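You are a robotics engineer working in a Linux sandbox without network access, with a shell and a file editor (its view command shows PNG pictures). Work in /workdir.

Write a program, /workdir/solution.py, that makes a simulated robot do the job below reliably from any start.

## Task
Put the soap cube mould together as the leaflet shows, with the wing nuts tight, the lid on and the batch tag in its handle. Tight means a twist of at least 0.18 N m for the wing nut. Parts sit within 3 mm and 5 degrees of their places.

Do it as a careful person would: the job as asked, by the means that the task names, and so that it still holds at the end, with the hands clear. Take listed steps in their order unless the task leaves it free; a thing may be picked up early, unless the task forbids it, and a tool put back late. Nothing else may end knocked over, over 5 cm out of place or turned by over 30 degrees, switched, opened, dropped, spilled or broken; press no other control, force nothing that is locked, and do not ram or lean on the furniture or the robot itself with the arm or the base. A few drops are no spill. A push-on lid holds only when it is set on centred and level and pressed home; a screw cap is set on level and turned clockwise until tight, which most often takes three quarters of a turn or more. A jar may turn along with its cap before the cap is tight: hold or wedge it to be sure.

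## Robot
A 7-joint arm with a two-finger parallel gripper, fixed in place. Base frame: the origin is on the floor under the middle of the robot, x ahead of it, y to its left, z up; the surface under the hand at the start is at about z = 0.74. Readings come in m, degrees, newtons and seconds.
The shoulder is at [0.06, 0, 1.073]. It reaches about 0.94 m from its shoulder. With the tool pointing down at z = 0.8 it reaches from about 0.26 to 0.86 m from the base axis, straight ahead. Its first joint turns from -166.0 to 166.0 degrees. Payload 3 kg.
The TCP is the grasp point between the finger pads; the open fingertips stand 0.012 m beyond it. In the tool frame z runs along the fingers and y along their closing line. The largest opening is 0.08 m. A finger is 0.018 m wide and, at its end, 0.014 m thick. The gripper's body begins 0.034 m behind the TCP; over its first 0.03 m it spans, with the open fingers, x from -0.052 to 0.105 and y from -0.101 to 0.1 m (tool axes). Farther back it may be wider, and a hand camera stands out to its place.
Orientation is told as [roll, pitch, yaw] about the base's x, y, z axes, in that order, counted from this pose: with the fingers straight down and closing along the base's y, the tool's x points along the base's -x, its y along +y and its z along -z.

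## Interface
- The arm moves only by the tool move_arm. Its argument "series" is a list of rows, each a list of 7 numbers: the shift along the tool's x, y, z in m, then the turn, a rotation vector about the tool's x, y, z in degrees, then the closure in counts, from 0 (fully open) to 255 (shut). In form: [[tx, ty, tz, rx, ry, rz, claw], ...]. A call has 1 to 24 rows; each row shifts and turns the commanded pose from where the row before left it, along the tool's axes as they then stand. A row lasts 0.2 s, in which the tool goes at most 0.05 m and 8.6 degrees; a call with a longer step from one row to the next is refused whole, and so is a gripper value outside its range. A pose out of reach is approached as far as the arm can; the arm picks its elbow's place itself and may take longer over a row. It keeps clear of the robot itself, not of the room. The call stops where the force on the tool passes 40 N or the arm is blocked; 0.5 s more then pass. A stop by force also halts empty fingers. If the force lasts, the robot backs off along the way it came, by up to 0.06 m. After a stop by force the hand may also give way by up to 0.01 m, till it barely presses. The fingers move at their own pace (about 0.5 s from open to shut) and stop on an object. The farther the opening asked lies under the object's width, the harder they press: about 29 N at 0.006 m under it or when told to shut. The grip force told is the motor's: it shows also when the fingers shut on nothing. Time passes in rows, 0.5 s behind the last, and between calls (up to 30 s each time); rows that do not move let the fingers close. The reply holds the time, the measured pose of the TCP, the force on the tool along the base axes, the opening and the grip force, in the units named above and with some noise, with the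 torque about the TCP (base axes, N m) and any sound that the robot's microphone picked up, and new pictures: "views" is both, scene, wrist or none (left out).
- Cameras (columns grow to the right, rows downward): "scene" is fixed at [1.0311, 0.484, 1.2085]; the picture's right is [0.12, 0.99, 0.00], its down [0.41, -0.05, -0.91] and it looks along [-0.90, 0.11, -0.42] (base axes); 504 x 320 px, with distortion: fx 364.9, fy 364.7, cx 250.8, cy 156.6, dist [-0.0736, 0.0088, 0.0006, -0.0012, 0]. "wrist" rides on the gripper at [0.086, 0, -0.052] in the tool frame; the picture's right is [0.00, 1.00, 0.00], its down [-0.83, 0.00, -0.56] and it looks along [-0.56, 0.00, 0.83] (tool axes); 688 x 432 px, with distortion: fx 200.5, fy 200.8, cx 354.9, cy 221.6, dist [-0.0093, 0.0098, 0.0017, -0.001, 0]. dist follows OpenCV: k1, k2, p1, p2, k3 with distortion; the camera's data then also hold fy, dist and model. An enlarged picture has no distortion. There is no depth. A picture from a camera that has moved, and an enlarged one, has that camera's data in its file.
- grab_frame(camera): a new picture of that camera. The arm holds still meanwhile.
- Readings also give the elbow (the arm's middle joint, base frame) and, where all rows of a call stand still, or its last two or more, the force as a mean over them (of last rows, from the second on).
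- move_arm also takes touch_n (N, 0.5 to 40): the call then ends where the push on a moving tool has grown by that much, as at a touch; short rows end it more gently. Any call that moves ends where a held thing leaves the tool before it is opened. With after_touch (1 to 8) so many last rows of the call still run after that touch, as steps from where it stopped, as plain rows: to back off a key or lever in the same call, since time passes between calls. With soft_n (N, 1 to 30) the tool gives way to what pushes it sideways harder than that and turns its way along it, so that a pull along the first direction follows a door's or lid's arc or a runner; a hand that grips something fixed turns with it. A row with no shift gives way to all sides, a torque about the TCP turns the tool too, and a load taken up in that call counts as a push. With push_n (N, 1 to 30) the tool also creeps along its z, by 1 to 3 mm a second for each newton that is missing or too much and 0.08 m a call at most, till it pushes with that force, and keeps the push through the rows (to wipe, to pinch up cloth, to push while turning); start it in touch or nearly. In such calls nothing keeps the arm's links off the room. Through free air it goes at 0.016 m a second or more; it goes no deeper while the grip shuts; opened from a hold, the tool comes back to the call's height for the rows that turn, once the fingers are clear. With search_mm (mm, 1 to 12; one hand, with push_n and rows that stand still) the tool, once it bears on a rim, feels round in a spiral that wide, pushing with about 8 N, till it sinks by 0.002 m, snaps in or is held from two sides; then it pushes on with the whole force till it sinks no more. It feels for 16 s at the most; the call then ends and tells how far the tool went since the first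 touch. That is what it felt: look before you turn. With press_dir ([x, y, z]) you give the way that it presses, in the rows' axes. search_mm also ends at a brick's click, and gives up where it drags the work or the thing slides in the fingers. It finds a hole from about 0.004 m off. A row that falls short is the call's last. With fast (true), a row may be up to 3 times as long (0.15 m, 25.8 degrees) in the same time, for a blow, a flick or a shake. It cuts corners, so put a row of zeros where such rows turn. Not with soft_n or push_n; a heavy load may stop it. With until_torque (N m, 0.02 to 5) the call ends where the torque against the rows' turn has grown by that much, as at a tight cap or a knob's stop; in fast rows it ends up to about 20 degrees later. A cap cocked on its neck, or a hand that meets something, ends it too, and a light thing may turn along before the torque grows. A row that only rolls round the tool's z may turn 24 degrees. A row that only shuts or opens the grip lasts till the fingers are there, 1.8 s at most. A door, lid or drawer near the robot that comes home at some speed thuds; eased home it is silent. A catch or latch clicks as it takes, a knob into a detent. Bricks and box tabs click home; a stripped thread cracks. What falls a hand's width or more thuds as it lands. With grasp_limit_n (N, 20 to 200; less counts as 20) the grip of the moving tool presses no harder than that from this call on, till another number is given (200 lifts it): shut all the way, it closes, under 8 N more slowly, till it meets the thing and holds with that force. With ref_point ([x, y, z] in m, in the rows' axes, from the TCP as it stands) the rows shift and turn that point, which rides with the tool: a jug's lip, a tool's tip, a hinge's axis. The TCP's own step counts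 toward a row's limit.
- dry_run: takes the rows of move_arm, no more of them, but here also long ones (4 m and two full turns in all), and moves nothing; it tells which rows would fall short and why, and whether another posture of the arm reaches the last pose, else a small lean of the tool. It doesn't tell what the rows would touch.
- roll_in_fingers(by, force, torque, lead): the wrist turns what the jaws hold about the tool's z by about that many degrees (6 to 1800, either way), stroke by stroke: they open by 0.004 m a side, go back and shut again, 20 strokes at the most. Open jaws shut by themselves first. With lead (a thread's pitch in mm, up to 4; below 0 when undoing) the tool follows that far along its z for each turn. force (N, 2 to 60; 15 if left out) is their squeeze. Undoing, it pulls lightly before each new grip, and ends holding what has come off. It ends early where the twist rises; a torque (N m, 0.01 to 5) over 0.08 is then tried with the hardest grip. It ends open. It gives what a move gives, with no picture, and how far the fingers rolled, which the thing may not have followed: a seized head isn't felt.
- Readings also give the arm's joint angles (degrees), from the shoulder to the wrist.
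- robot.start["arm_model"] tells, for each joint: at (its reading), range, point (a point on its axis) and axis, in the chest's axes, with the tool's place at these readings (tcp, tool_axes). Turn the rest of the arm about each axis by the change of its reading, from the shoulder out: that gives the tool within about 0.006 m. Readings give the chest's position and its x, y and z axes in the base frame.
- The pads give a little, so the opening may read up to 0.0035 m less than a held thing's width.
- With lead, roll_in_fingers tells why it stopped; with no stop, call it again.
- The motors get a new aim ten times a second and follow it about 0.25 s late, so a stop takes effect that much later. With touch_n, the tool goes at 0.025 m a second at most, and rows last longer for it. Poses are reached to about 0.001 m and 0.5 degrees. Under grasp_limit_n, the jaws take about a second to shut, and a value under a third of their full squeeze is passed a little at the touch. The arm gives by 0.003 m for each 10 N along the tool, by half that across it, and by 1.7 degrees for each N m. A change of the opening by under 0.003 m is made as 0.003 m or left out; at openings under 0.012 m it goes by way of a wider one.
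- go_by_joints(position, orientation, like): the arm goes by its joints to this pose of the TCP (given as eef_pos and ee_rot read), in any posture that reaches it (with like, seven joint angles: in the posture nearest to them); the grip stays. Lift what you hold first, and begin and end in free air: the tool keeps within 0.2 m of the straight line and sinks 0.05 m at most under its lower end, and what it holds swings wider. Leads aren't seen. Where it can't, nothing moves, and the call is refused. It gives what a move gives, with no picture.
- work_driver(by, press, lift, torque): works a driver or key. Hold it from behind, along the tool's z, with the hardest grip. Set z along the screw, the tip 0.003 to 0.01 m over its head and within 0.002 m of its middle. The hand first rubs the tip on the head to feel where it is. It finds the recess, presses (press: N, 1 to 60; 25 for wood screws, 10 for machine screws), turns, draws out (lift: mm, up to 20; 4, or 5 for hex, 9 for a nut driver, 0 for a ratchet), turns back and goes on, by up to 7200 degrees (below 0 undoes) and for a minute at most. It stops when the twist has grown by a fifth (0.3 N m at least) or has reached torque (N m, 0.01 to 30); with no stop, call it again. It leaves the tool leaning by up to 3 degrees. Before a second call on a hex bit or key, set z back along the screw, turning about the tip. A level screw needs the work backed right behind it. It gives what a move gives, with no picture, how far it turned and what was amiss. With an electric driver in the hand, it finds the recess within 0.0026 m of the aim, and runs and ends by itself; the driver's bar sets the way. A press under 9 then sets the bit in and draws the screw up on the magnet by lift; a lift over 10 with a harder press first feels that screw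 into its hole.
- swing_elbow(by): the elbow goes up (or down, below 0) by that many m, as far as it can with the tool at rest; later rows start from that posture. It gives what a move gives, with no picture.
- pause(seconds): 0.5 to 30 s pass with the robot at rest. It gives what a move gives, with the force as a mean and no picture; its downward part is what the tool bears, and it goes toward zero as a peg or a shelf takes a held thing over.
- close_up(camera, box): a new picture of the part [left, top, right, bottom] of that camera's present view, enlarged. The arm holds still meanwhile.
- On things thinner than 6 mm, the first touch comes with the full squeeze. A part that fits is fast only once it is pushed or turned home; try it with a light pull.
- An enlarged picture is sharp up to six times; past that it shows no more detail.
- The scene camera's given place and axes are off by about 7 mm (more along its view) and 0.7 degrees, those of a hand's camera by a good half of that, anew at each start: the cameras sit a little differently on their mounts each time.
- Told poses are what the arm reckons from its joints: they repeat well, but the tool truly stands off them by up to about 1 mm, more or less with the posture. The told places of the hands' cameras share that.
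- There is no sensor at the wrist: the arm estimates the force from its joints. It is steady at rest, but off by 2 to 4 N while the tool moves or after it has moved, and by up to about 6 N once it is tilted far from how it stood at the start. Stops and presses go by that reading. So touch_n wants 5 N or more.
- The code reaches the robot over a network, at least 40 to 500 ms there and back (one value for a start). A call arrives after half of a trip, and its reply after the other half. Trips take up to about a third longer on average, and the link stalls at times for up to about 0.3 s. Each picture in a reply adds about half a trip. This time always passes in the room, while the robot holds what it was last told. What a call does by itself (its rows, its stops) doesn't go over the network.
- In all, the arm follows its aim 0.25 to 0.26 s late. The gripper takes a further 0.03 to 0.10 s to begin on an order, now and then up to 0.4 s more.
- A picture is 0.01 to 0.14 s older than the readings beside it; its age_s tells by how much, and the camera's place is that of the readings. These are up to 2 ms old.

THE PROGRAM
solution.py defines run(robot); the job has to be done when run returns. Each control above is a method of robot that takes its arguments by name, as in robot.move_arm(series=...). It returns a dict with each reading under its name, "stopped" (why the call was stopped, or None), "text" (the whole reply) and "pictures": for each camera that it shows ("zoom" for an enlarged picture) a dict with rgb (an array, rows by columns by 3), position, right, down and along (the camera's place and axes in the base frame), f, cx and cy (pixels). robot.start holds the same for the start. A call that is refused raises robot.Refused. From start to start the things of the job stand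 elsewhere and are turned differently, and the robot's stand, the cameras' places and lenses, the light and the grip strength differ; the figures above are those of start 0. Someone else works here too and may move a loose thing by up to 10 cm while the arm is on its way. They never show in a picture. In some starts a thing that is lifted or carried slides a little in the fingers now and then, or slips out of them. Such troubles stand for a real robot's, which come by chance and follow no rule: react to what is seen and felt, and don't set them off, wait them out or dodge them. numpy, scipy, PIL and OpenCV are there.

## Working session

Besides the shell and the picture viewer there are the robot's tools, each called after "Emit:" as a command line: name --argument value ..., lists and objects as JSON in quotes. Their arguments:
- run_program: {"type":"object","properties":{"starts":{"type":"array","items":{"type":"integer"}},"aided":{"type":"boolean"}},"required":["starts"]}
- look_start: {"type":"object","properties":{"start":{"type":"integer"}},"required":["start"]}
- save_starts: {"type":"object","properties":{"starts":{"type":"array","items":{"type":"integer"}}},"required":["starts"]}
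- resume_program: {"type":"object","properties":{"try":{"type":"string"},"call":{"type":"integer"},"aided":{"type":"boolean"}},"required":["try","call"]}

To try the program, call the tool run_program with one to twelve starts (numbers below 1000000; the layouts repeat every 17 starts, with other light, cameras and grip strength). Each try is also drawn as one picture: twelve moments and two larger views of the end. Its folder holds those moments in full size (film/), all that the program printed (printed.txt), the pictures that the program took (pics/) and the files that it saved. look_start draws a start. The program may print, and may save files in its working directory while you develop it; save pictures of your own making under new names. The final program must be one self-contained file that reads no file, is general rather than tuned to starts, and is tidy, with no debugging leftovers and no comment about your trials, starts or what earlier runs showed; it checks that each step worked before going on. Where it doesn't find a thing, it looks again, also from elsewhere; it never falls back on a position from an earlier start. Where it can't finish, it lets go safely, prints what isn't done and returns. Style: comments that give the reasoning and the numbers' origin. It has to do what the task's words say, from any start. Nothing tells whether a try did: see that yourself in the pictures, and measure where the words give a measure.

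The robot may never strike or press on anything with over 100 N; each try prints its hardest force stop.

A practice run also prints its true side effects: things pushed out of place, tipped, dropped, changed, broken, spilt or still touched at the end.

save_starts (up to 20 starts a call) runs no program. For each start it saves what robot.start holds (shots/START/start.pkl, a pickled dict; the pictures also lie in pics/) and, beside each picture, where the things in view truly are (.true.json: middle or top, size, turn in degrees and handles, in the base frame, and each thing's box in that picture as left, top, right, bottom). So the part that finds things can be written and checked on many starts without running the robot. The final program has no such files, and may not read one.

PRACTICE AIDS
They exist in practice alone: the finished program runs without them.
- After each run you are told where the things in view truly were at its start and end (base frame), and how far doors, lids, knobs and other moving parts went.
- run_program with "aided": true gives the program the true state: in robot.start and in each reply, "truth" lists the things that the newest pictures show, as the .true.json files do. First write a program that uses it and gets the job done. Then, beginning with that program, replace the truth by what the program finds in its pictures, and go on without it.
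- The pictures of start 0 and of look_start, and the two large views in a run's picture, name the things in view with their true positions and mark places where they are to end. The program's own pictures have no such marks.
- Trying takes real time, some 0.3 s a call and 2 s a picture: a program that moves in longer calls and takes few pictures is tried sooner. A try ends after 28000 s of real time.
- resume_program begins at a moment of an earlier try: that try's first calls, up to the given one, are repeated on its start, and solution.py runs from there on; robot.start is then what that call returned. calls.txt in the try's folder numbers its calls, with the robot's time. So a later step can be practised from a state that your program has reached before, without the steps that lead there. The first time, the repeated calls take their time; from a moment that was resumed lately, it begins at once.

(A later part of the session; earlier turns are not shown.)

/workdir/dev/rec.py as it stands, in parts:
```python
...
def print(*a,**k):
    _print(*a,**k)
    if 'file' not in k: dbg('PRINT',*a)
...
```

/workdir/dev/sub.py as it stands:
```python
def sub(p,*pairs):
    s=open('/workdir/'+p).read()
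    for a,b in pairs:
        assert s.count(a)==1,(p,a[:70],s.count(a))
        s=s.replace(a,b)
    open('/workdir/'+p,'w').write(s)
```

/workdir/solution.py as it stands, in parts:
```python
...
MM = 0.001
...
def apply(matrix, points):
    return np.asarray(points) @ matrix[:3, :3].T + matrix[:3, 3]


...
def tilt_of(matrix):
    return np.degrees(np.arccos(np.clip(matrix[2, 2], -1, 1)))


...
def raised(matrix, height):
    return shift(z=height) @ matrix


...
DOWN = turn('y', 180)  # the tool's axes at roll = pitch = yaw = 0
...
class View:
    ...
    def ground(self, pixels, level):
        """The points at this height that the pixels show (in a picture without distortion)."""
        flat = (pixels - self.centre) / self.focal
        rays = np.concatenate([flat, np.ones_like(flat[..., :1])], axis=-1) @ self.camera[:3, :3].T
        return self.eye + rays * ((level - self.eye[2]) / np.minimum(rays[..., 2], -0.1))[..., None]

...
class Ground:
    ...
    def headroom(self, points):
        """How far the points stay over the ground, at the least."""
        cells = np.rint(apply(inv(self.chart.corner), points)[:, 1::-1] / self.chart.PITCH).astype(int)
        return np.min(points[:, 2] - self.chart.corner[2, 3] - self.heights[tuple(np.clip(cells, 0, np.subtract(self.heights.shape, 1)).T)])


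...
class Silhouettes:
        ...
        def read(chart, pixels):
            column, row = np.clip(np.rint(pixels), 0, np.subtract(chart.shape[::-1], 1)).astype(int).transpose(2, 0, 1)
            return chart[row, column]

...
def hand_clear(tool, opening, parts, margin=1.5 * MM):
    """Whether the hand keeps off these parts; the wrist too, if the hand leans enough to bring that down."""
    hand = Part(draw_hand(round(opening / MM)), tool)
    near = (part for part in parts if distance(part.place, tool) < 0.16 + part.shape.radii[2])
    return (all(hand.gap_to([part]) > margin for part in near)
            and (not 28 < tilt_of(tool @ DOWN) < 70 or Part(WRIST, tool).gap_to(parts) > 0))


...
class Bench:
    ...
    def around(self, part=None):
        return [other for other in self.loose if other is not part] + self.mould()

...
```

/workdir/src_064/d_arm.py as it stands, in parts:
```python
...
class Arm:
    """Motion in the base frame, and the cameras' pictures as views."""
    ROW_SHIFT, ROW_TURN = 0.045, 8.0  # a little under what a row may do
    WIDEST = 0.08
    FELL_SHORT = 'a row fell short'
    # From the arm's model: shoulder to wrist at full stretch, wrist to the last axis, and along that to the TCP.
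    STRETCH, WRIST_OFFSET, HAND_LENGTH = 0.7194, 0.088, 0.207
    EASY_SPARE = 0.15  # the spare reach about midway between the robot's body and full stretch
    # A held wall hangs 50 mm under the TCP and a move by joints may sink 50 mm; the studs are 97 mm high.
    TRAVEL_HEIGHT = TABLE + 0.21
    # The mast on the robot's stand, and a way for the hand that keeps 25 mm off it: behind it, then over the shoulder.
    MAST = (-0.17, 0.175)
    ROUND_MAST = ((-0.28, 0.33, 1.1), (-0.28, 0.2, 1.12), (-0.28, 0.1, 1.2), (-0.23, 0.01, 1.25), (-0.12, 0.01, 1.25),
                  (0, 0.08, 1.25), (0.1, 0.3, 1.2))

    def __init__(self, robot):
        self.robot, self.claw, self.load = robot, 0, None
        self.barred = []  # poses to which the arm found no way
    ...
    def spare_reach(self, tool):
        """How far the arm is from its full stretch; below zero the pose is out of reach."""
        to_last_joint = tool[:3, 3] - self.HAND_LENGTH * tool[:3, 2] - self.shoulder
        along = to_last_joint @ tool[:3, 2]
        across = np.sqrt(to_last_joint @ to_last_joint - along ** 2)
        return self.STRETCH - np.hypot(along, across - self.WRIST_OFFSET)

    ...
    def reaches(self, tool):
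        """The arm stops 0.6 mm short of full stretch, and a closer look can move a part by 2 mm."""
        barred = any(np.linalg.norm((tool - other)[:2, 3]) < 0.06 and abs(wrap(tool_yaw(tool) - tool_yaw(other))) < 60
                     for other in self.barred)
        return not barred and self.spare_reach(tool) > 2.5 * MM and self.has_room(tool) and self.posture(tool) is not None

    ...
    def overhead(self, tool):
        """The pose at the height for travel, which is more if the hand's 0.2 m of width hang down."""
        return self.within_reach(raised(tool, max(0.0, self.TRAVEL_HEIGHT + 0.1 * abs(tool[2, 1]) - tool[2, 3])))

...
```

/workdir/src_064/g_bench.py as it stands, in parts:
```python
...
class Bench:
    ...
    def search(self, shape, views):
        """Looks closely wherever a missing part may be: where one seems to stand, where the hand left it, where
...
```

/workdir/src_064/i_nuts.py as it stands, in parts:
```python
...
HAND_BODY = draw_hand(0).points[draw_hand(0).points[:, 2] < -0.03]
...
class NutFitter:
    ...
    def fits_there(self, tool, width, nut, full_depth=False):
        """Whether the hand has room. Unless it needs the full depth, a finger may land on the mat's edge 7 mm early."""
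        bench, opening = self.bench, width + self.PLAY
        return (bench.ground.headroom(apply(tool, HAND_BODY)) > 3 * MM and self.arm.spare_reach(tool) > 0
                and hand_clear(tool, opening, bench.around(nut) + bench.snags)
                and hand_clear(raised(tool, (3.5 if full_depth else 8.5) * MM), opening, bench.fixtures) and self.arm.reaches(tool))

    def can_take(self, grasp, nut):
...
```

```bash
cd /workdir && for s in 128 140; do echo == $s; grep -n "come off" runs/064_start$s/dbg.txt | head; n=$(grep -n "come off" runs/064_start$s/dbg.txt | head -1 | cut -d: -f1); sed -n "$((n-14)),$((n+14))p" runs/064_start$s/dbg.txt | cut -c1-200; done
```

```text
== 128
316:[993|859] PRINT a wing nut has come off its stud; looking again
[912|809]   at nut [-0.52 -0.19  0.48 -0.    0.   -0.19] [-1.1 -2.2  0.3]
[914|809]   lifted 31.5 [-1.3 -1.4 -0.4]
[921|810]   mould [-0.46 -0.19  0.22 -0.12 -0.08  0.04] 0.89 | part [ 0.1   0.21 -0.22 -0.06  0.14  0.1 ] 0.87 67
[921|811]   mould [-0.46 -0.19  0.22 -0.12 -0.08  0.04] 0.89 | part [ 0.21  0.22 -0.35 -0.08  0.98  0.08] 0.87 68
[921|811]   in hand [ 0.22  0.13  0.22  0.14 -0.06 -0.1 ]
[923|811]    stopped: stopped in row 7: the force on the tool changed by as much as was aske [-0.6  0.5 -1. ] [-0.07  0.07  0.07] 31.5
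[923|811]   on stud [-0.16 -0.2   8.12  0.24 -0.06  0.03] [-0.6  0.5 -1. ]
[926|811]   turned  [ 0.02  0.5   7.12 -0.06  0.04 -0.07] [-2.  -2.2  1. ] [-0.04  0.22  0.01]
[935|835]   nut [449.2  462.68 836.47] tilt 0.35 xtilt 0.29 yaw -134.21 low 836.42 0.77
[983|835]    stopped: stopped in row 9: the torque grew by the amount asked; the commanded p [-1.7  0.4 -1.2] [0.04 0.05 0.15] 18.4
[984|835]   free [ 0.25  0.17 -0.07] 106.3
[985|835]    stopped: stopped in row 12: the torque grew by the amount asked; the commanded  [ 1.5 -2.4 -1. ] [ 0.24  0.33 -0.03] 30.1
[985|835]   tight True stroke 10 lean 0 [ 0.24  0.33 -0.03] [ 1.5 -2.4 -1. ] 93.1 30.1
[993|859]   nut [439.61 460.01 830.48] tilt 0.4 xtilt -0.27 yaw 131.76 low 830.42 0.79
[993|859] PRINT a wing nut has come off its stud; looking again
[996|866]   mould again [-1.98 -4.34 -0.02 -0.09 -0.1  -2.11] [np.float64(0.83), np.float64(0.83), np.float64(0.26), np.float64(0.27), np.float64(0.46), np.float64(0.57), np.float64(0.29)]
[1002|890]   nut [439.34 459.77 830.68] tilt 1.58 xtilt -0.46 yaw 131.81 low 830.45 0.79
[1008|914]   nut [439.59 459.98 830.19] tilt 1.66 xtilt -0.25 yaw 131.94 low 829.94 0.77
[1013|914]    stopped: stopped in row 15: the torque grew by the amount asked; the commanded  [ 0.3 -1.5 -2.4] [0.11 0.03 0.43] 20.4
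[1014|914]   free [ 0.02 -0.04 -0.14] 86.7
[1015|914]    stopped: stopped in row 9: the torque grew by the amount asked; the commanded p [-1.3 -0.1 -1.9] [-0.04 -0.05  0.46] 20.6
[1015|914]   tight True stroke 0 lean 0 [-0.04 -0.05  0.46] [-1.3 -0.1 -1.9] 76.4 20.6
[1023|938]   nut [435.89 459.26 830.19] tilt 0.59 xtilt 0.47 yaw -61.89 low 830.1 0.82
[1023|938] ===== lid grasp -6 -20 -4 30.0 yaw 134 way 180.0  t 2167.7
[1027|939]   part  [ 0.72  1.62 -0.07  0.18  0.16  0.06] 0.75 0.7 336
[1030|939]    stopped: stopped in row 3: the force on the tool changed by as much as was aske [-3.   1.1 -1.8] [ 0.07 -0.09  0.02] 35.2
[1030|939] PRINT the fingers met something beside the lid; looking again
[1035|946]   mould again [-0.89 -1.84  0.18 -0.19 -0.   -0.68] [np.float64(0.83), np.float64(0.83), np.float64(0.27), np.float64(0.83), np.float64(0.35), np.float64(0.52), np.float64(0.29)]
[1039|947]   mould [-0.37 -0.24 -0.19 -0.06 -0.03 -0.01] 0.86 | part [ 0.11 -0.26 -0.86  0.4  -0.14 -0.01] 0.43 693
== 140
227:[693|513] PRINT a wing nut has come off its stud; looking again
[610|463]   at nut [ 0.28  0.17 -0.1   0.1  -0.   -0.11] [-0.9  0.4  0.6]
[612|463]   lifted 31.7 [-1.5 -1.7 -0.6]
[619|464]   mould [ 0.12 -0.03  0.67 -0.08 -0.06  0.14] 0.87 | part [-0.19  0.11  0.14 -0.    0.01 -0.21] 0.89 85
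[619|465]   mould [ 0.12 -0.04  0.67 -0.08 -0.06  0.15] 0.87 | part [-0.24  0.1   0.18 -0.02  0.03 -0.22] 0.89 85
[619|465]   in hand [ 0.11 -0.19 -0.14  0.01 -0.    0.21]
[621|465]    stopped: stopped in row 5: the force on the tool changed by as much as was aske [-1.5 -0.5  0.9] [ 0.12 -0.17  0.09] 31.7
[621|465]   on stud [ 0.02  0.19  7.92  0.11 -0.2   0.28] [-1.5 -0.5  0.9]
[624|465]   turned  [ 0.12  0.8   6.91  0.31 -0.1  -0.12] [-3.5  0.6  0.2] [ 0.12 -0.01  0.02]
[633|489]   nut [ -4.95 688.77 836.31] tilt 0.92 xtilt 0.78 yaw 91.33 low 836.18 0.87
[683|489]    stopped: stopped in row 11: the torque grew by the amount asked; the commanded  [-1.   0.5  0.1] [ 0.09 -0.06  0.47] 20.5
[684|489]   free [ 0.05 -0.11  0.13] 144.8
[685|489]    stopped: stopped in row 11: the torque grew by the amount asked; the commanded  [-1.6  0.7  0. ] [ 0.   -0.15  0.53] 20.5
[685|489]   tight True stroke 10 lean 0 [ 0.   -0.15  0.53] [-1.6  0.7  0. ] 131.4 20.5
[693|513]   nut [  0.18 697.83 830.02] tilt 0.69 xtilt -0.57 yaw -9.58 low 829.92 0.86
[693|513] PRINT a wing nut has come off its stud; looking again
[696|520]   mould again [ 2.28  4.11  0.64 -0.19 -0.05 -2.29] [np.float64(0.82), np.float64(0.82), np.float64(0.22), np.float64(0.27), np.float64(0.82), np.float64(0.23), np.float64(0.51)]
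[702|544]   nut [  0.41 697.49 830.02] tilt 0.8 xtilt -0.78 yaw 170.09 low 829.91 0.85
[708|568]   nut [  0.2  697.6  830.23] tilt 0.36 xtilt -0.07 yaw -9.7 low 830.18 0.81
[713|568]    stopped: stopped in row 14: the torque grew by the amount asked; the commanded  [ 0.1  1.5 -0.7] [-0.05 -0.02  0.36] 20.9
[714|568]    stopped: stopped in row 1: the held thing left the tool; the commanded pose is  [-2.   0.8  0.3] [ 0.12 -0.2   0.33] 15.1
[714|568]   free [ 0.12 -0.2   0.33] 134.5
[715|568]    stopped: stopped in row 10: the torque grew by the amount asked; the commanded  [-0.1 -0.6  0.2] [ 0.3  -0.13  0.83] 20.2
[715|568]   tight True stroke 0 lean 0 [ 0.3  -0.13  0.83] [-0.1 -0.6  0.2] 123.9 20.2
[723|592]   nut [  0.9  698.72 829.67] tilt 0.27 xtilt 0.26 yaw 166.41 low 829.63 0.84
[723|592] ===== nut [ 0.12 -0.07] pitch 0.0 yaws 331.51 67.51 t 1439.0
[723|592]   right nut 16.28 tilt 0.44 leans 20 -15 swing -30 [528.56 541.76 749.3 ]
[727|593]   over nut [-0.23 -0.09  0.    0.   -0.   -0.23] 0.85
[731|593]   at nut [ 0.09 -0.11 -0.1  -0.1  -0.    0.26] [-2.5  1.5  0.8]
[733|593]   lifted 14.8 [-0.9  1.   0.6]
```

```bash
cd /workdir && cat runs/06[34]*/dbg.txt | grep "  tight" | python3 -c "
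import sys,re,numpy as np
rows=[]
for l in sys.stdin:
    m=re.search(r'tight (\w+) stroke (\d+) lean (\d+) \[(.*?)\] \[(.*?)\] (\S+) (\S+)',l)
    rows.append((m[1],int(m[2]),int(m[3]),*map(float,m[4].split()),*map(float,m[5].split()),float(m[7])))
print(len(rows),sum(r[0]=='True' for r in rows))
print('openings',np.sort([r[-1] for r in rows]))
print('tz',np.sort([r[5] for r in rows]))
for r in rows:
    if r[0]!='True' or r[-1]>23: print(r)
"
```

```text
90 90
openings [15.8 16.2 16.2 16.5 16.5 16.6 16.6 16.8 16.9 16.9 17.4 17.4 17.5 17.5
 17.6 17.7 17.7 17.9 17.9 18.  18.1 18.2 18.2 18.2 18.2 18.3 18.5 18.5
 18.7 18.7 18.7 18.9 18.9 18.9 18.9 18.9 18.9 19.  19.  19.1 19.1 19.2
 19.2 19.3 19.5 19.5 19.6 19.6 19.7 19.8 19.8 19.8 19.9 20.  20.  20.1
 20.1 20.2 20.4 20.5 20.6 20.6 20.6 20.7 20.7 20.7 20.8 20.9 20.9 21.3
 21.4 21.7 21.8 22.  22.2 22.3 22.3 22.4 23.9 28.3 29.3 29.7 29.8 29.8
 29.9 29.9 30.  30.  30.1 30.1]
tz [-0.37 -0.27 -0.23 -0.22 -0.18 -0.15 -0.11 -0.09 -0.09 -0.06 -0.06 -0.05
 -0.05 -0.05 -0.04 -0.04 -0.03 -0.03 -0.03 -0.02 -0.02 -0.02  0.    0.01
  0.01  0.02  0.02  0.04  0.04  0.05  0.07  0.07  0.08  0.08  0.09  0.09
  0.12  0.12  0.13  0.13  0.13  0.13  0.14  0.16  0.18  0.18  0.22  0.23
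  0.23  0.25  0.27  0.29  0.29  0.29  0.29  0.3   0.37  0.38  0.38  0.39
  0.39  0.4   0.41  0.42  0.42  0.43  0.44  0.44  0.44  0.45  0.46  0.47
  0.47  0.49  0.49  0.5   0.53  0.55  0.57  0.58  0.59  0.6   0.6   0.61
  0.64  0.65  0.74  0.8   0.81  0.83]
('True', 10, 0, 0.14, 0.1, -0.18, -0.3, -1.4, -0.5, 30.0)
('True', 10, 0, 0.04, 0.04, 0.05, -1.4, -1.0, 0.3, 30.0)
('True', 10, 0, -0.13, 0.08, 0.13, 0.3, 1.9, -0.9, 29.7)
('True', 12, 4, 0.1, 0.18, -0.05, -0.6, -1.7, -0.9, 28.3)
('True', 10, 0, 0.24, 0.33, -0.03, 1.5, -2.4, -1.0, 30.1)
('True', 10, 0, 0.06, 0.1, -0.04, 1.7, -1.4, 0.5, 29.8)
('True', 10, 0, -0.23, 0.1, -0.05, 0.7, 0.6, 0.4, 29.9)
('True', 10, 0, 0.1, -0.2, -0.03, -0.7, 1.2, 0.8, 29.9)
('True', 10, 0, -0.06, 0.07, 0.25, 0.2, -0.3, 0.6, 30.1)
('True', 10, 0, -0.1, 0.18, -0.37, 1.1, 0.9, 2.8, 23.9)
('True', 10, 0, -0.02, -0.04, -0.22, -0.3, -0.2, 1.4, 29.3)
('True', 10, 0, 0.26, 0.03, 0.02, 1.9, -2.1, 0.1, 29.8)
```

```bash
cd /workdir && grep -B3 -A1 -E "tight True.* (28|29|30)\.[0-9]$" runs/06[34]*/dbg.txt | grep -v "^--" | sed 's/stopped: stopped in//; s/the torque grew by the amount asked; the commanded p\?//; s/runs\///; s/\/dbg.txt//' | grep -v "tight True" | cut -c1-130
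```

```text
063_start122-[572|380]     row 8:  [-0.2  0.3 -0.1] [ 0.03  0.14 -0.07] 18.5
063_start122-[573|380]   free [-0.02  0.2  -0.21] 133.5
063_start122-[574|380]     row 12:  [-0.3 -1.4 -0.5] [ 0.14  0.1  -0.18] 30.0
063_start122-[575|380]     row 2: the held thing left the tool; the commanded pose is  [0.6 0.6 1. ] [-0.13  0.23 -0.28] 20.1
063_start124-[525|278]     row 11:  [-2.4 -0.4  0. ] [ 0.12 -0.01  0.88] 16.8
063_start124-[526|278]   free [ 0.34  0.12 -0.02] 121.6
063_start124-[527|278]     row 12:  [-1.4 -1.   0.3] [0.04 0.04 0.05] 30.0
063_start124-[535|302]   nut [265.18 689.2  830.74] tilt 0.39 xtilt -0.01 yaw -33.06 low 830.69 0.83
063_start129-[602|321]     row 9:  [ 1.   1.7 -0.4] [-0.1   0.13  0.36] 18.7
063_start129-[603|321]   free [-0.05  0.14 -0.03] 150.3
063_start129-[604|321]     row 11:  [ 0.3  1.9 -0.9] [-0.13  0.08  0.13] 29.7
063_start129-[612|345]   nut [ 29.97 650.86 830.08] tilt 0.9 xtilt -0.16 yaw -0.88 low 829.95 0.88
063_start132-[565|337]     row 17:  [-1.7 -1.1 -2. ] [ 0.16 -0.12 -0.02] 30.0
063_start132-[566|337]   free [ 0.15 -0.01 -0.09] -166.8
063_start132-[567|337]     row 10:  [-0.6 -1.7 -0.9] [ 0.1   0.18 -0.05] 28.3
063_start132-[575|361]   nut [289.6  785.01 829.26] tilt 0.63 xtilt 0.08 yaw 36.31 low 829.16 0.85
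064_start128-[983|835]     row 9:  [-1.7  0.4 -1.2] [0.04 0.05 0.15] 18.4
064_start128-[984|835]   free [ 0.25  0.17 -0.07] 106.3
064_start128-[985|835]     row 12:  [ 1.5 -2.4 -1. ] [ 0.24  0.33 -0.03] 30.1
064_start128-[993|859]   nut [439.61 460.01 830.48] tilt 0.4 xtilt -0.27 yaw 131.76 low 830.42 0.79
064_start133-[771|566]     row 11:  [ 1.4 -1.   1.5] [ 0.07 -0.03  0.43] 18.8
064_start133-[772|566]   free [ 0.09  0.18 -0.02] 139.5
064_start133-[773|566]     row 10:  [ 1.7 -1.4  0.5] [ 0.06  0.1  -0.04] 29.8
064_start133-[781|590]   nut [ 40.8  786.95 829.99] tilt 0.87 xtilt -0.86 yaw 168.52 low 829.87 0.88
064_start134-[489|387]     row 11:  [ 0.4  1.  -0.3] [-0.12  0.1   0.5 ] 18.4
064_start134-[490|387]   free [-0.21  0.18 -0.05] 127.0
064_start134-[491|387]     row 10:  [0.7 0.6 0.4] [-0.23  0.1  -0.05] 29.9
064_start134-[499|411]   nut [231.93 699.94 830.21] tilt 0.16 xtilt -0.08 yaw 156.73 low 830.19 0.88
064_start136-[674|489]     row 9:  [ 0.6  2.3 -0.9] [-0.2   0.13  0.08] 18.6
064_start136-[675|489]   free [-0.1 -0.1 -0.3] 149.2
064_start136-[676|489]     row 11:  [-0.7  1.2  0.8] [ 0.1  -0.2  -0.03] 29.9
064_start136-[684|513]   nut [ 41.33 740.98 829.82] tilt 1.17 xtilt -0.15 yaw 176.79 low 829.65 0.79
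064_start137-[668|489]     row 7:  [-0.1  0.2  0.9] [ 0.   -0.26  0.31] 19.6
064_start137-[669|489]   free [ 0.31 -0.2   0.13] 157.0
064_start137-[670|489]     row 17:  [ 0.2 -0.3  0.6] [-0.06  0.07  0.25] 30.1
064_start137-[678|513]   nut [ 35.43 692.48 830.44] tilt 0.23 xtilt 0.01 yaw -11.06 low 830.41 0.84
064_start139-[933|700]     row 7:  [-0.2  0.   2.5] [ 0.13  0.08 -0.06] 20.5
064_start139-[934|700]   free [ 0.02  0.13 -0.23] 138.7
064_start139-[935|700]     row 15:  [-0.3 -0.2  1.4] [-0.02 -0.04 -0.22] 29.3
064_start139-[943|724]   nut [239.69 605.38 830.04] tilt 0.38 xtilt 0.19 yaw 157.98 low 829.99 0.81
064_start141-[624|467]     row 8:  [ 0.8 -1.9  0.8] [0.15 0.13 0.04] 19.9
064_start141-[625|467]   free [ 0.19 -0.05 -0.01] 156.8
064_start141-[626|467]     row 14:  [ 1.9 -2.1  0.1] [0.26 0.03 0.02] 29.8
064_start141-[634|491]   nut [ 18.79 547.22 830.32] tilt 0.56 xtilt 0.55 yaw -5.46 low 830.24 0.87
```

```bash
cd /workdir && ls runs/064_start128 | head -30; ls runs/064_start128/film | head -20
```

```text
calls.txt
dbg.txt
film
film.png
fits.pkl
pics
printed.txt
rec.pkl
solution.py
states.pkl
00_0s.png
01_61s.png
02_129s.png
03_219s.png
04_346s.png
05_531s.png
06_871s.png
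07_1075s.png
08_1326s.png
09_1632s.png
10_2023s.png
11_2420s.png
```

View /workdir/runs/064_start128/film.png

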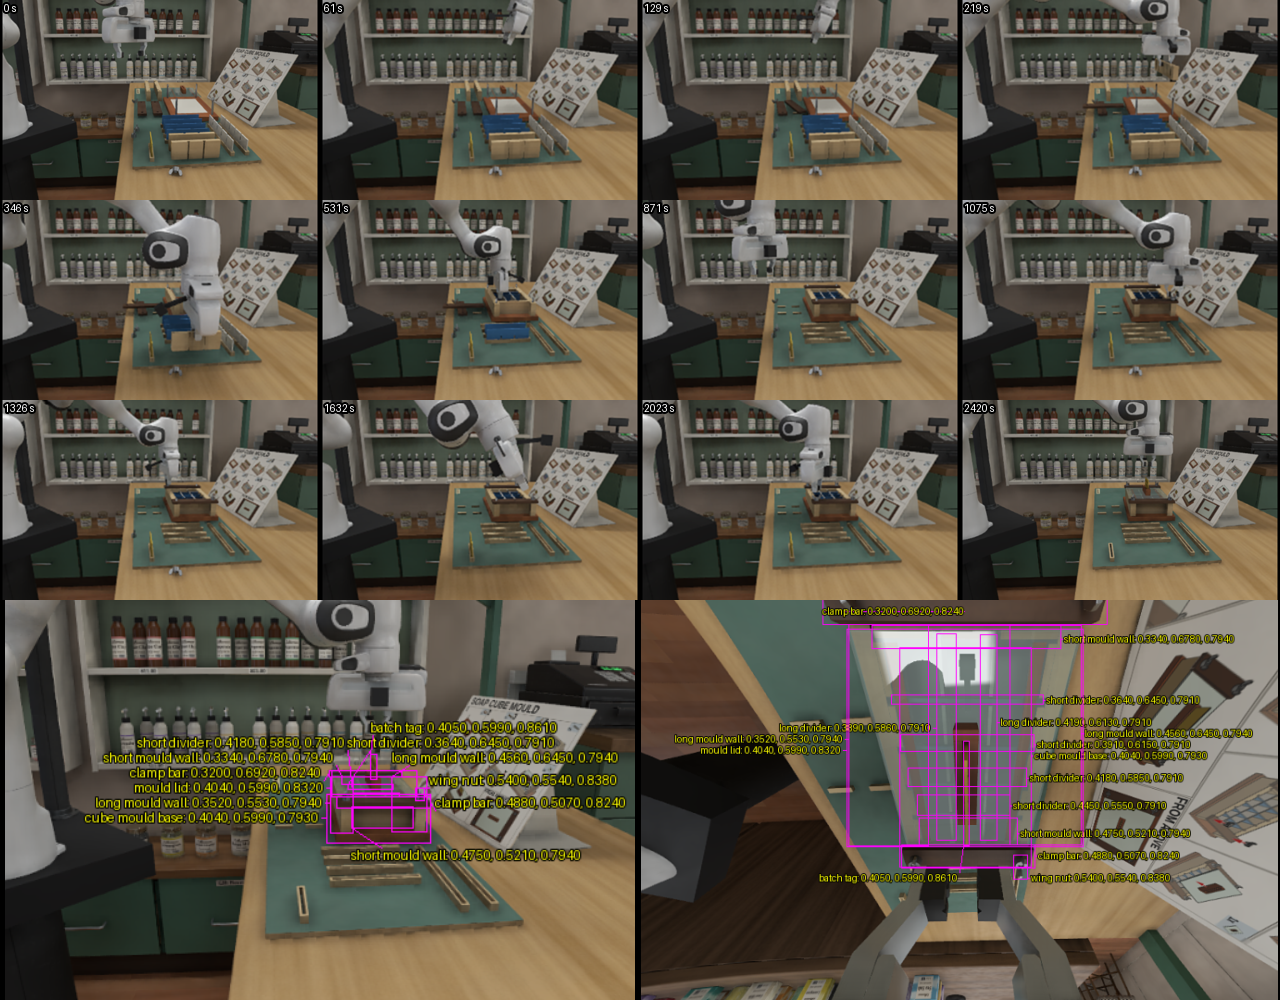

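```bash
cd /workdir && for d in runs/063_start129 runs/063_start130 runs/064_start128 runs/064_start135; do echo == $d; grep -E "  nut \[|over nut|not where|===== nut|right nut|shift nut|spots" $d/dbg.txt | grep -v "low 83\|low 829" | cut -c1-110 | grep -B7 -A4 "a wing nut is not where it was;" | head -16; done
```

```text
== runs/063_start129
[637|370]   nut [377.27 527.37 749.98] tilt 0.51 xtilt 0.4 yaw 155.65 low 749.91 0.83
[642|371]   over nut [ 0.02  0.22  0.   -0.    0.    0.3 ] 0.85
[729|421] ===== nut [ 0.12 -0.07] pitch 0.0 yaws 331.36 67.36 t 1236.8
[729|421]   right nut 31.6 tilt 95.63 leans 25 50 swing 90 [-23.13 510.14 749.42]
[733|422]   over nut [ 0.02 -0.5   0.    0.    0.    0.82] 0.87
[754|446]   nut [-29.04 510.84 750.31] tilt 0.44 xtilt 0.0 yaw -79.08 low 750.25 0.79
[759|447]   over nut [-1.89 -0.03  0.    0.    0.   -0.3 ] 0.11
[759|447] PRINT a wing nut is not where it was; looking again
[785|481] spots [-126. -201.]
[792|505]   nut [ 29.25 519.22 750.52] tilt 0.19 xtilt 0.19 yaw 99.59 low 750.49 0.86
[792|505] ===== nut [ 0.12 -0.07] pitch 0.0 yaws 331.3 67.3 t 1351.8
[797|506]   over nut [ 0.46  0.14 -0.   -0.   -0.    0.17] 0.79
== runs/063_start130
[536|301]   over nut [ 0.46 -0.09  0.    0.    0.   -0.66] 0.79
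[623|351]   nut [ 75.02 543.   829.14] tilt 1.2 xtilt -1.04 yaw -0.44 low 828.96 0.84
[623|351] ===== nut [-0.12  0.07] pitch 0.0 yaws 348.72 84.72 t 1166.4
[627|352]   over nut [ 0.85 -0.37 -0.    0.    0.    0.99] 0.77
[712|402] ===== nut [ 0.12 -0.07] pitch 0.0 yaws 324.0 60.0 t 1371.8
[712|402]   right nut 16.28 tilt -0.43 leans 0 0 swing 0 [611.96 551.71 748.51]
[716|403]   over nut [-0.97 -0.08  0.    0.   -0.   -1.99] 0.09
[716|403] PRINT a wing nut is not where it was; looking again
[742|437] spots [  77. -152.] [-36. 147.] [166. 115.] [-12. 149.] [-168.  112.]
[749|461]   nut [275.3  464.95 749.22] tilt 0.25 xtilt -0.16 yaw 64.59 low 749.19 0.77
[749|461] ===== nut [ 0.12 -0.07] pitch 0.0 yaws 323.97 59.97 t 1458.6
[749|461]   right nut 16.28 tilt -0.16 leans 10 -10 swing 0 [341.77 405.27 748.51]
== runs/064_start128
[796|674]   right nut 33.0 tilt -123.11 leans 0 -30 swing 90 [657.74 285.16 748.96]
[800|675]   over nut [ 0.4  -0.78 -0.   -0.   -0.    0.16] 0.87
[820|699]   nut [646.5  275.79 757.91] tilt 96.48 xtilt 17.97 yaw 119.13 low 749.37 0.75
[820|699]   right nut 31.6 tilt 96.48 leans 20 50 swing 90 [657.74 285.16 748.96]
[824|700]   over nut [ 0.77 -0.01  0.    0.   -0.    0.15] 0.82
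[844|724]   nut [662.22 279.04 750.01] tilt 0.15 xtilt -0.15 yaw 48.55 low 749.99 0.79
[848|725]   over nut [-0.9  -0.4   0.   -0.    0.   -0.84] 0.05
[848|725] PRINT a wing nut is not where it was; looking again
[874|759] spots [399.   4.] [-207.  154.] [-117.  131.] [-167.  120.] [-187.  154.]
[880|783]   nut [695.04 324.33 750.65] tilt 0.94 xtilt -0.94 yaw 64.53 low 750.52 0.7
[880|783] ===== nut [ 0.12 -0.07] pitch 0.0 yaws 309.87 45.87 t 1804.7
[880|783]   right nut 16.28 tilt -0.94 leans 0 0 swing 30 [646.78 273.51 748.96]
== runs/064_start135
[530|535] ===== nut [0.12 0.07] pitch 0.0 yaws 329.23 65.23 t 867.1
[535|536]   over nut [-0.04  0.05  0.   -0.    0.   -0.22] 0.85
[620|586] ===== nut [-0.12 -0.07] pitch 0.0 yaws 347.03 83.03 t 1075.9
[620|586]   right nut 16.31 tilt 17.24 leans 5 10 swing 0 [402.42 459.95 748.44]
[624|587]   over nut [-0.11 -0.22  0.    0.    0.    0.06] 0.86
[645|611]   nut [402.89 460.15 749.22] tilt 0.53 xtilt 0.23 yaw -177.7 low 749.14 0.82
[650|612]   over nut [-0.91  1.25  0.   -0.   -0.    1.91] 0.1
[650|612] PRINT a wing nut is not where it was; looking again
[661|643]   nut [ 88.02 580.88 838.24] tilt 74.77 xtilt 64.46 yaw -146.27 low 826.6 0.53
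[676|646] spots [ 422. -239.] [ 308. -239.] [ 242. -191.]
[683|670]   nut [639.51 428.48 751.8 ] tilt 122.62 xtilt 0.09 yaw 5.51 low 740.11 0.77
[691|694]   nut [527.77 431.22 752.08] tilt 122.77 xtilt -1.26 yaw -5.67 low 740.1 0.8
```

```bash
cd /workdir && python3 - <<'E'
exec(open('/workdir/dev/sub.py').read())
sub('src/d_arm.py',
("""    EASY_SPARE = 0.15  # the spare reach about midway between the robot's body and full stretch
""","""    EASY_SPARE = 0.15  # the spare reach about midway between the robot's body and full stretch
    MOST_SPARE = 0.44  # with more, the elbow is bent by over 160 degrees and the wrist comes near that body
"""))
sub('src/i_nuts.py',
("""        bench, opening = self.bench, width + self.PLAY
        return (bench.ground.headroom(apply(tool, HAND_BODY)) > 3 * MM and self.arm.spare_reach(tool) > 0
                and hand_clear(tool, opening, bench.around(nut) + bench.snags)
                and hand_clear(raised(tool, (3.5 if full_depth else 8.5) * MM), opening, bench.fixtures) and self.arm.reaches(tool))
""","""        arm, bench, opening = self.arm, self.bench, width + self.PLAY
        return (bench.ground.headroom(apply(tool, HAND_BODY)) > 3 * MM and arm.spare_reach(tool) > 0
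                and (tilt_of(tool @ DOWN) < 1 or arm.spare_reach(arm.overhead(tool)) < arm.MOST_SPARE)
                and hand_clear(tool, opening, bench.around(nut) + bench.snags)
                and hand_clear(raised(tool, (3.5 if full_depth else 8.5) * MM), opening, bench.fixtures)
                and arm.reaches(tool))
"""))
E
python3 dev/build.py --final && cp solution.py /tmp/final.py && python3 dev/build.py && wc /tmp/final.py && awk '{ if (length($0)>120) c++ } END {print c, "lines >120"}' /tmp/final.py && awk 'length($0)>120 {print length($0)}' /tmp/final.py | sort -n | uniq -c | tail -30 | tr '\n' ' '; python3 -m pyflakes /tmp/final.py 2>&1 | head; python3 -m pycodestyle --version; python3 -m black --version
```

```text
  2447  16947 134714 /tmp/final.py
73 lines >120
     13 121       7 122       5 123       4 124       7 125       5 126       3 127       5 128       2 129       3 130       1 132       2 133       2 134       2 135       4 136       3 137       1 138       1 139       1 140       1 142       1 157 
python3.13: No module named pyflakes
python3.13: No module named pycodestyle
python3.13: No module named black
```

```bash
cd /workdir && for f in src/*.py; do awk -v f=$(basename $f .py) 'length($0)>120 && $0 !~ /^ *dbg\(/ {print f":"NR":"$0}' $f; done
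```

```text
b_shapes:102:    """A wall with upright grooves in its -y face; they widen in their top 4 mm. Its ends may be bevelled in their last 4 mm."""
b_shapes:213:    """All the room that the wrist may take, in the tool's frame: it is 120 mm thick and stands 88 mm off to any side."""
b_shapes:299:        return any(other.shape is self.shape and np.linalg.norm(self.middle() - other.middle()) < 5 * MM for other in others)
c_vision:211:        """For choosing between poses: an edge that isn't found counts against one, or the one that shows most would win."""
c_vision:231:            edges = Edges(view, [Part(part.shape, self.place_of(part, view)) for part in self.parts], self.others, reach)
c_vision:242:        axes = [np.linspace(-far, far, 2 * int(np.ceil(length / pitch)) + 1) for far, length in zip(freedom.search, lengths)]
c_vision:265:        for freedom, step, doubt in zip(self.freedoms, change.reshape(-1, 6), np.diag(np.linalg.inv(normal)).reshape(-1, 6)):
c_vision:284:    rough = fit_part(Part(BASE, guess), [view], (0.015, 0.015, 0.015, 0.7, 0.7, 0.7), (0.035, 0.035, 0.03, 0, 0, 0)).place
c_vision:298:    sightings = [(view.tool, inv(view.camera) @ fit.place) for view, fit in fits.items() if fit.support > max(least, 0.5)]
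d_arm:121:        return all(part.gaps(apply(tool, hand)).min() > 0 and part.gaps(apply(tool, wrist)).min() > 0.09 for part in self.surroundings)
d_arm:127:        return not barred and self.spare_reach(tool) > 2.5 * MM and self.has_room(tool) and self.posture(tool) is not None
d_arm:159:                reply = self.call('go_by_joints', position=target[:3, 3].tolist(), orientation=orientation.tolist(), **posture)
e_find:18:    misfit = ((red - green - tone[0]) ** 2 + (blue - green - tone[1]) ** 2) / tolerance ** 2 + ((green - tone[2]) / shade) ** 2
e_find:103:    fits = (fit_part(Part(part.shape, part.place @ way), views, spread, (0.009, 0.009, 0, 0, 0, 2), others) for way in ways)
e_find:154:        bare, room = (ndimage.distance_transform_edt(level)[::8, ::8] * chart.PITCH for level in (self.heights == 0, self.heights <= 0))
e_find:172:        return np.min(points[:, 2] - self.chart.corner[2, 3] - self.heights[tuple(np.clip(cells, 0, np.subtract(self.heights.shape, 1)).T)])
e_find:189:    charts = [(view, view.edge_chart(view.per_mm(spot), 0.5), np.rint(view.project(spot + slides) - view.project(spot)).astype(int))
e_find:203:            votes += np.real(-np.conj(along[seen] ** 2) / np.abs(along[seen] ** 2 + 1e-9) @ edges[row, column]) - 0.2 * seen.sum()
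e_find:212:        fit = Fit(views, [Freedom([Part(NUT, place)], (0.002, 0.002, 0.002, 8, 8, 8), pivot=place @ NUT_MIDDLE)], others)
e_lying:29:            np.concatenate(points), np.concatenate(normals), apply(inv(shape.middle), drawing.points)[::every], drawing.reaches[::every]))
e_lying:36:        alike = np.minimum(2 * likeness(cv2.GaussianBlur(view.rgb, None, 0.7), tone, white, 0.09, 0.6), 1).astype(np.float32)
e_lying:65:            total += np.sum(read(cover, view.project(points)) * areas, axis=1) + 0.04 * agreement @ np.linalg.norm(self.reaches, axis=1)
e_lying:73:        6000 are strewn over the coloured pixels. The better ones then try random steps, which shrink from 12 mm to 1 mm.
e_lying:78:            rows, columns = np.unravel_index(random.choice(cover.size, 6000 // len(self.charts), p=weights / weights.sum()), cover.shape)
e_lying:82:        rotations = Rotation.from_euler('ZYX', np.c_[random.uniform(0, 180, count), random.normal(0, 20, count), rolls], degrees=True)
e_lying:117:    flips = [place @ shape.middle @ flip @ inv(shape.middle) for flip in (np.eye(4), *(turn(axis, 180) for axis in 'zxy'))]
f_plan:70:            return part.place @ turn('x', self.roll) @ shift(z=-self.width / 2 * np.sin(np.radians(abs(self.roll)))) @ self.tool
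f_plan:97:        if arm.spare_reach(tool) > 0 and all(hand_clear(tool, *jaws) for jaws in ((grasp.opening, around), (grasp.width, around, MM))) and arm.reaches(tool):
f_plan:107:        if arm.reaches(tool) and arm.reaches(raised(tool, entry + 5 * MM)) and hand_clear(tool, grasp.opening, around, MM):
f_plan:113:QUARTER_TURNS = [pose(rotation=matrix) for matrix in Rotation.create_group('O').as_matrix().round() if matrix[:, 1].sum() > 0]
f_plan:129:            box = Part(draw_plain(part.shape.name, (length, width, height)), middle @ quarter @ shift(z=-height / 2 * MM), fallen=True)
f_plan:146:    foot = np.array(list(itertools.product(np.linspace(-0.5, 0.5, 45), np.linspace(-0.5, 0.5, 23), [0]))) * box.shape.size
g_bench:12:    """Where a part may stand, over the mat. A bar lies on its rests or on the other bar; anything may be off the mat."""
g_bench:71:                    fit = fit_part(Part(BASE, place), views, (0.01, 0.01, 0.01, 1, 1, 2), (0.008, 0.008, 0.012, 0, 0, 2))
g_bench:100:        views = next(filter(None, (self.look_down(self.base[:3, 3], yaw_of(self.base) + yaw, 0.4) for yaw in (90, 45, 135))), [])
g_bench:103:        guesses = [place @ way @ inv(mark.place) for place in itertools.islice(chart.guesses(marks[0].shape, self.white), 3)
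g_bench:105:        fits = [Fit(views, [Freedom(self.mould(base), (0.005, 0.005, 0.001, 0.15, 0.15, 2), (0.008, 0.008, 0, 0, 0, 2))])
g_bench:116:        xs, y = ((-0.36, -0.18, 0, 0.18, 0.36), -0.07) if self.rounds % 2 else ((-0.42, -0.27, -0.09, 0.09, 0.27, 0.45), -0.11)
g_bench:132:            yield from find_parts(shape, views, raised(self.mat @ FIELD_MIDDLE, level), FIELD, self.white, self.around())
g_bench:158:                part.fallen or fit_standing(part, nearest_views(views, part.place, 2), self.around(part)).support > 0.5)]
g_bench:171:        coloured = (apply(place, shape.middle[:3, 3]) for place in Silhouettes(shape, views, self.white, self.around()).places())
g_bench:174:            if self.missing(shape) and self.on_table(spot) and all(np.linalg.norm((spot - other)[:2]) > 0.06 for other in seen):
g_bench:177:                # A true fit finds 0.7 of the edges or more, unless other things cover much; a false one finds up to 0.6.
g_bench:198:        lies = (box for box in Silhouettes(shape, views, self.white, self.around()).places() if self.on_table(Part(shape, box).middle()))
g_bench:203:        place = self.tell_top(fit.place) if shape is LONG_WALL and fit.place[2, 1] > 0.7 and fit.support > 0.6 else fit.place
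g_bench:208:        racked = any(rack.shape is RACKS.get(shape) and distance(rack.place, part.place) < 0.012 for rack in self.fixtures)
g_bench:210:            fit = fit_standing(Part(shape, standing((*part.place[:2, 3], level), yaw_of(part.place))), views, self.around())
g_bench:221:        seen = fit_fallen(LONG_WALL, [place], [arm.look(apply(place, LONG_WALL.corners() * (0.6, 1, 1)))], self.white, self.around()).place
g_bench:223:        return place if seen[:3, 2] @ place[:3, 2] > 0 else place @ LONG_WALL.middle @ turn('y', 180) @ inv(LONG_WALL.middle)
g_bench:270:        freedoms += [Freedom(mould + freedom.parts, (0.001, 0.001, 0.001, 0.15, 0.15, 0.15), view=view) for view in views[1:]]
g_bench:291:            if best is None or fit.merit_of(guess.parts) > 1.1 * merit + 1.3 and fit.support_of(guess.parts) > support - 0.02:
g_bench:327:        hanging = [Freedom([Part(seat.shape, raised(target, height))], (MM, MM, 0.006, 0.7, swivel, 0.5), (0, 0, 0.006, 0, swivel, 0))
h_build:28:            arm.travel(arm.overhead(max((bench.base @ seat.place @ way @ DOWN for way in BOTH_WAYS), key=arm.wrist_room)))
h_build:48:            planned = plan(arm, part, HOLDS[seat.shape], bench.base @ bench.target(seat), BOTH_WAYS[:1], 0, bench.obstacles())
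h_build:69:            """The upper of two goes first, then a fallen one, then one that needs no turning round, then the nearest."""
h_build:80:        while not (planned := plan(self.arm, part, HOLDS[seat.shape], target, seat.ways, seat.entry, bench.obstacles())):
h_build:88:        return self.insert(seat, way, *bench.bring(seat.shape, inv(grasp.tool), raised(bench.target(seat), seat.entry + 0.02) @ way))
h_build:123:        Returns the part as a box, the grasp, the tool's pose for setting it down, and whether it is then to be slid out.
h_build:135:            if planned := plan(self.arm, box, hold, target, BOTH_WAYS[:1] if on_face else BOTH_WAYS, 0.03, bench.obstacles()):
h_build:161:        """The shortest slide that leaves a part level with room for a grasp, and the tool's pose for pressing on its top."""
h_build:184:                    and any(grasps_on(arm, lying(way, steps), hold._replace(highers=hold.highers[-1:], rolls=(0,)), obstacles)))
h_build:192:                    if all(hand_clear(shift(*slide) @ tool, 0, obstacles, MM) for slide in slides) and arm.reaches(shift(*slides[-1]) @ tool):
h_build:225:        """A last look, from over everything and from beside the part: seen edge on, a plate doesn't show where it ends."""
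h_build:227:        lookouts = (shift(*side * part.place[:3, 1]) @ raised(tool, self.bench.mat[2, 3] + 0.13 - tool[2, 3]) for side in (-0.05, 0.05))
h_build:262:        if part.fallen and any(part.moved((0, 0, z)).gap_to(self.bench.mould()) < -2 * MM for z in np.arange(0.015, 0.06, 0.004)):
h_build:288:            """How low the part can go, if fingers that reach past its foot are to stay clear of what it will stand on."""
h_build:308:                arm.move(*(tool_over(seat.ledge + z * MM, np.add(nudge, (x, y, 0))) for x, y, z in self.ZIGZAG), speed=0.007, rest=1)
i_nuts:39:            self.tool = self.tool @ shift(z=min(0, depths[np.abs(sideways) < FINGER_SIDE].min(initial=1) + 8 * MM - FINGER_END))
i_nuts:79:        return max((tool for tool in tools if self.fits_there(tool, WING_SPAN, nut, True)), key=self.arm.wrist_room, default=None)
i_nuts:105:            return 0.7 * miss(*choice) + 9 * max(miss(*choice) - 25, 0) + grasp.pitch + 0.6 * abs(back) + 10 * second_best
i_nuts:119:        grasps += [grasp for askew in (0, 10, -10, 20, -20, 30, -30, 45, -45, 60, -60, 75, -75, 90) for grasp in nut_grasps(nut, askew)]
i_nuts:126:            if all(self.fits_there(tool, then.width, nut) for tool in later) and self.fits_there(carried @ grasp.tool, grasp.width, nut):
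i_nuts:298:                bench.built.append(Part(NUT, standing(seat.place[:3, 3], yaw_of(inv(bench.base) @ nut.place)), seat.place))
```

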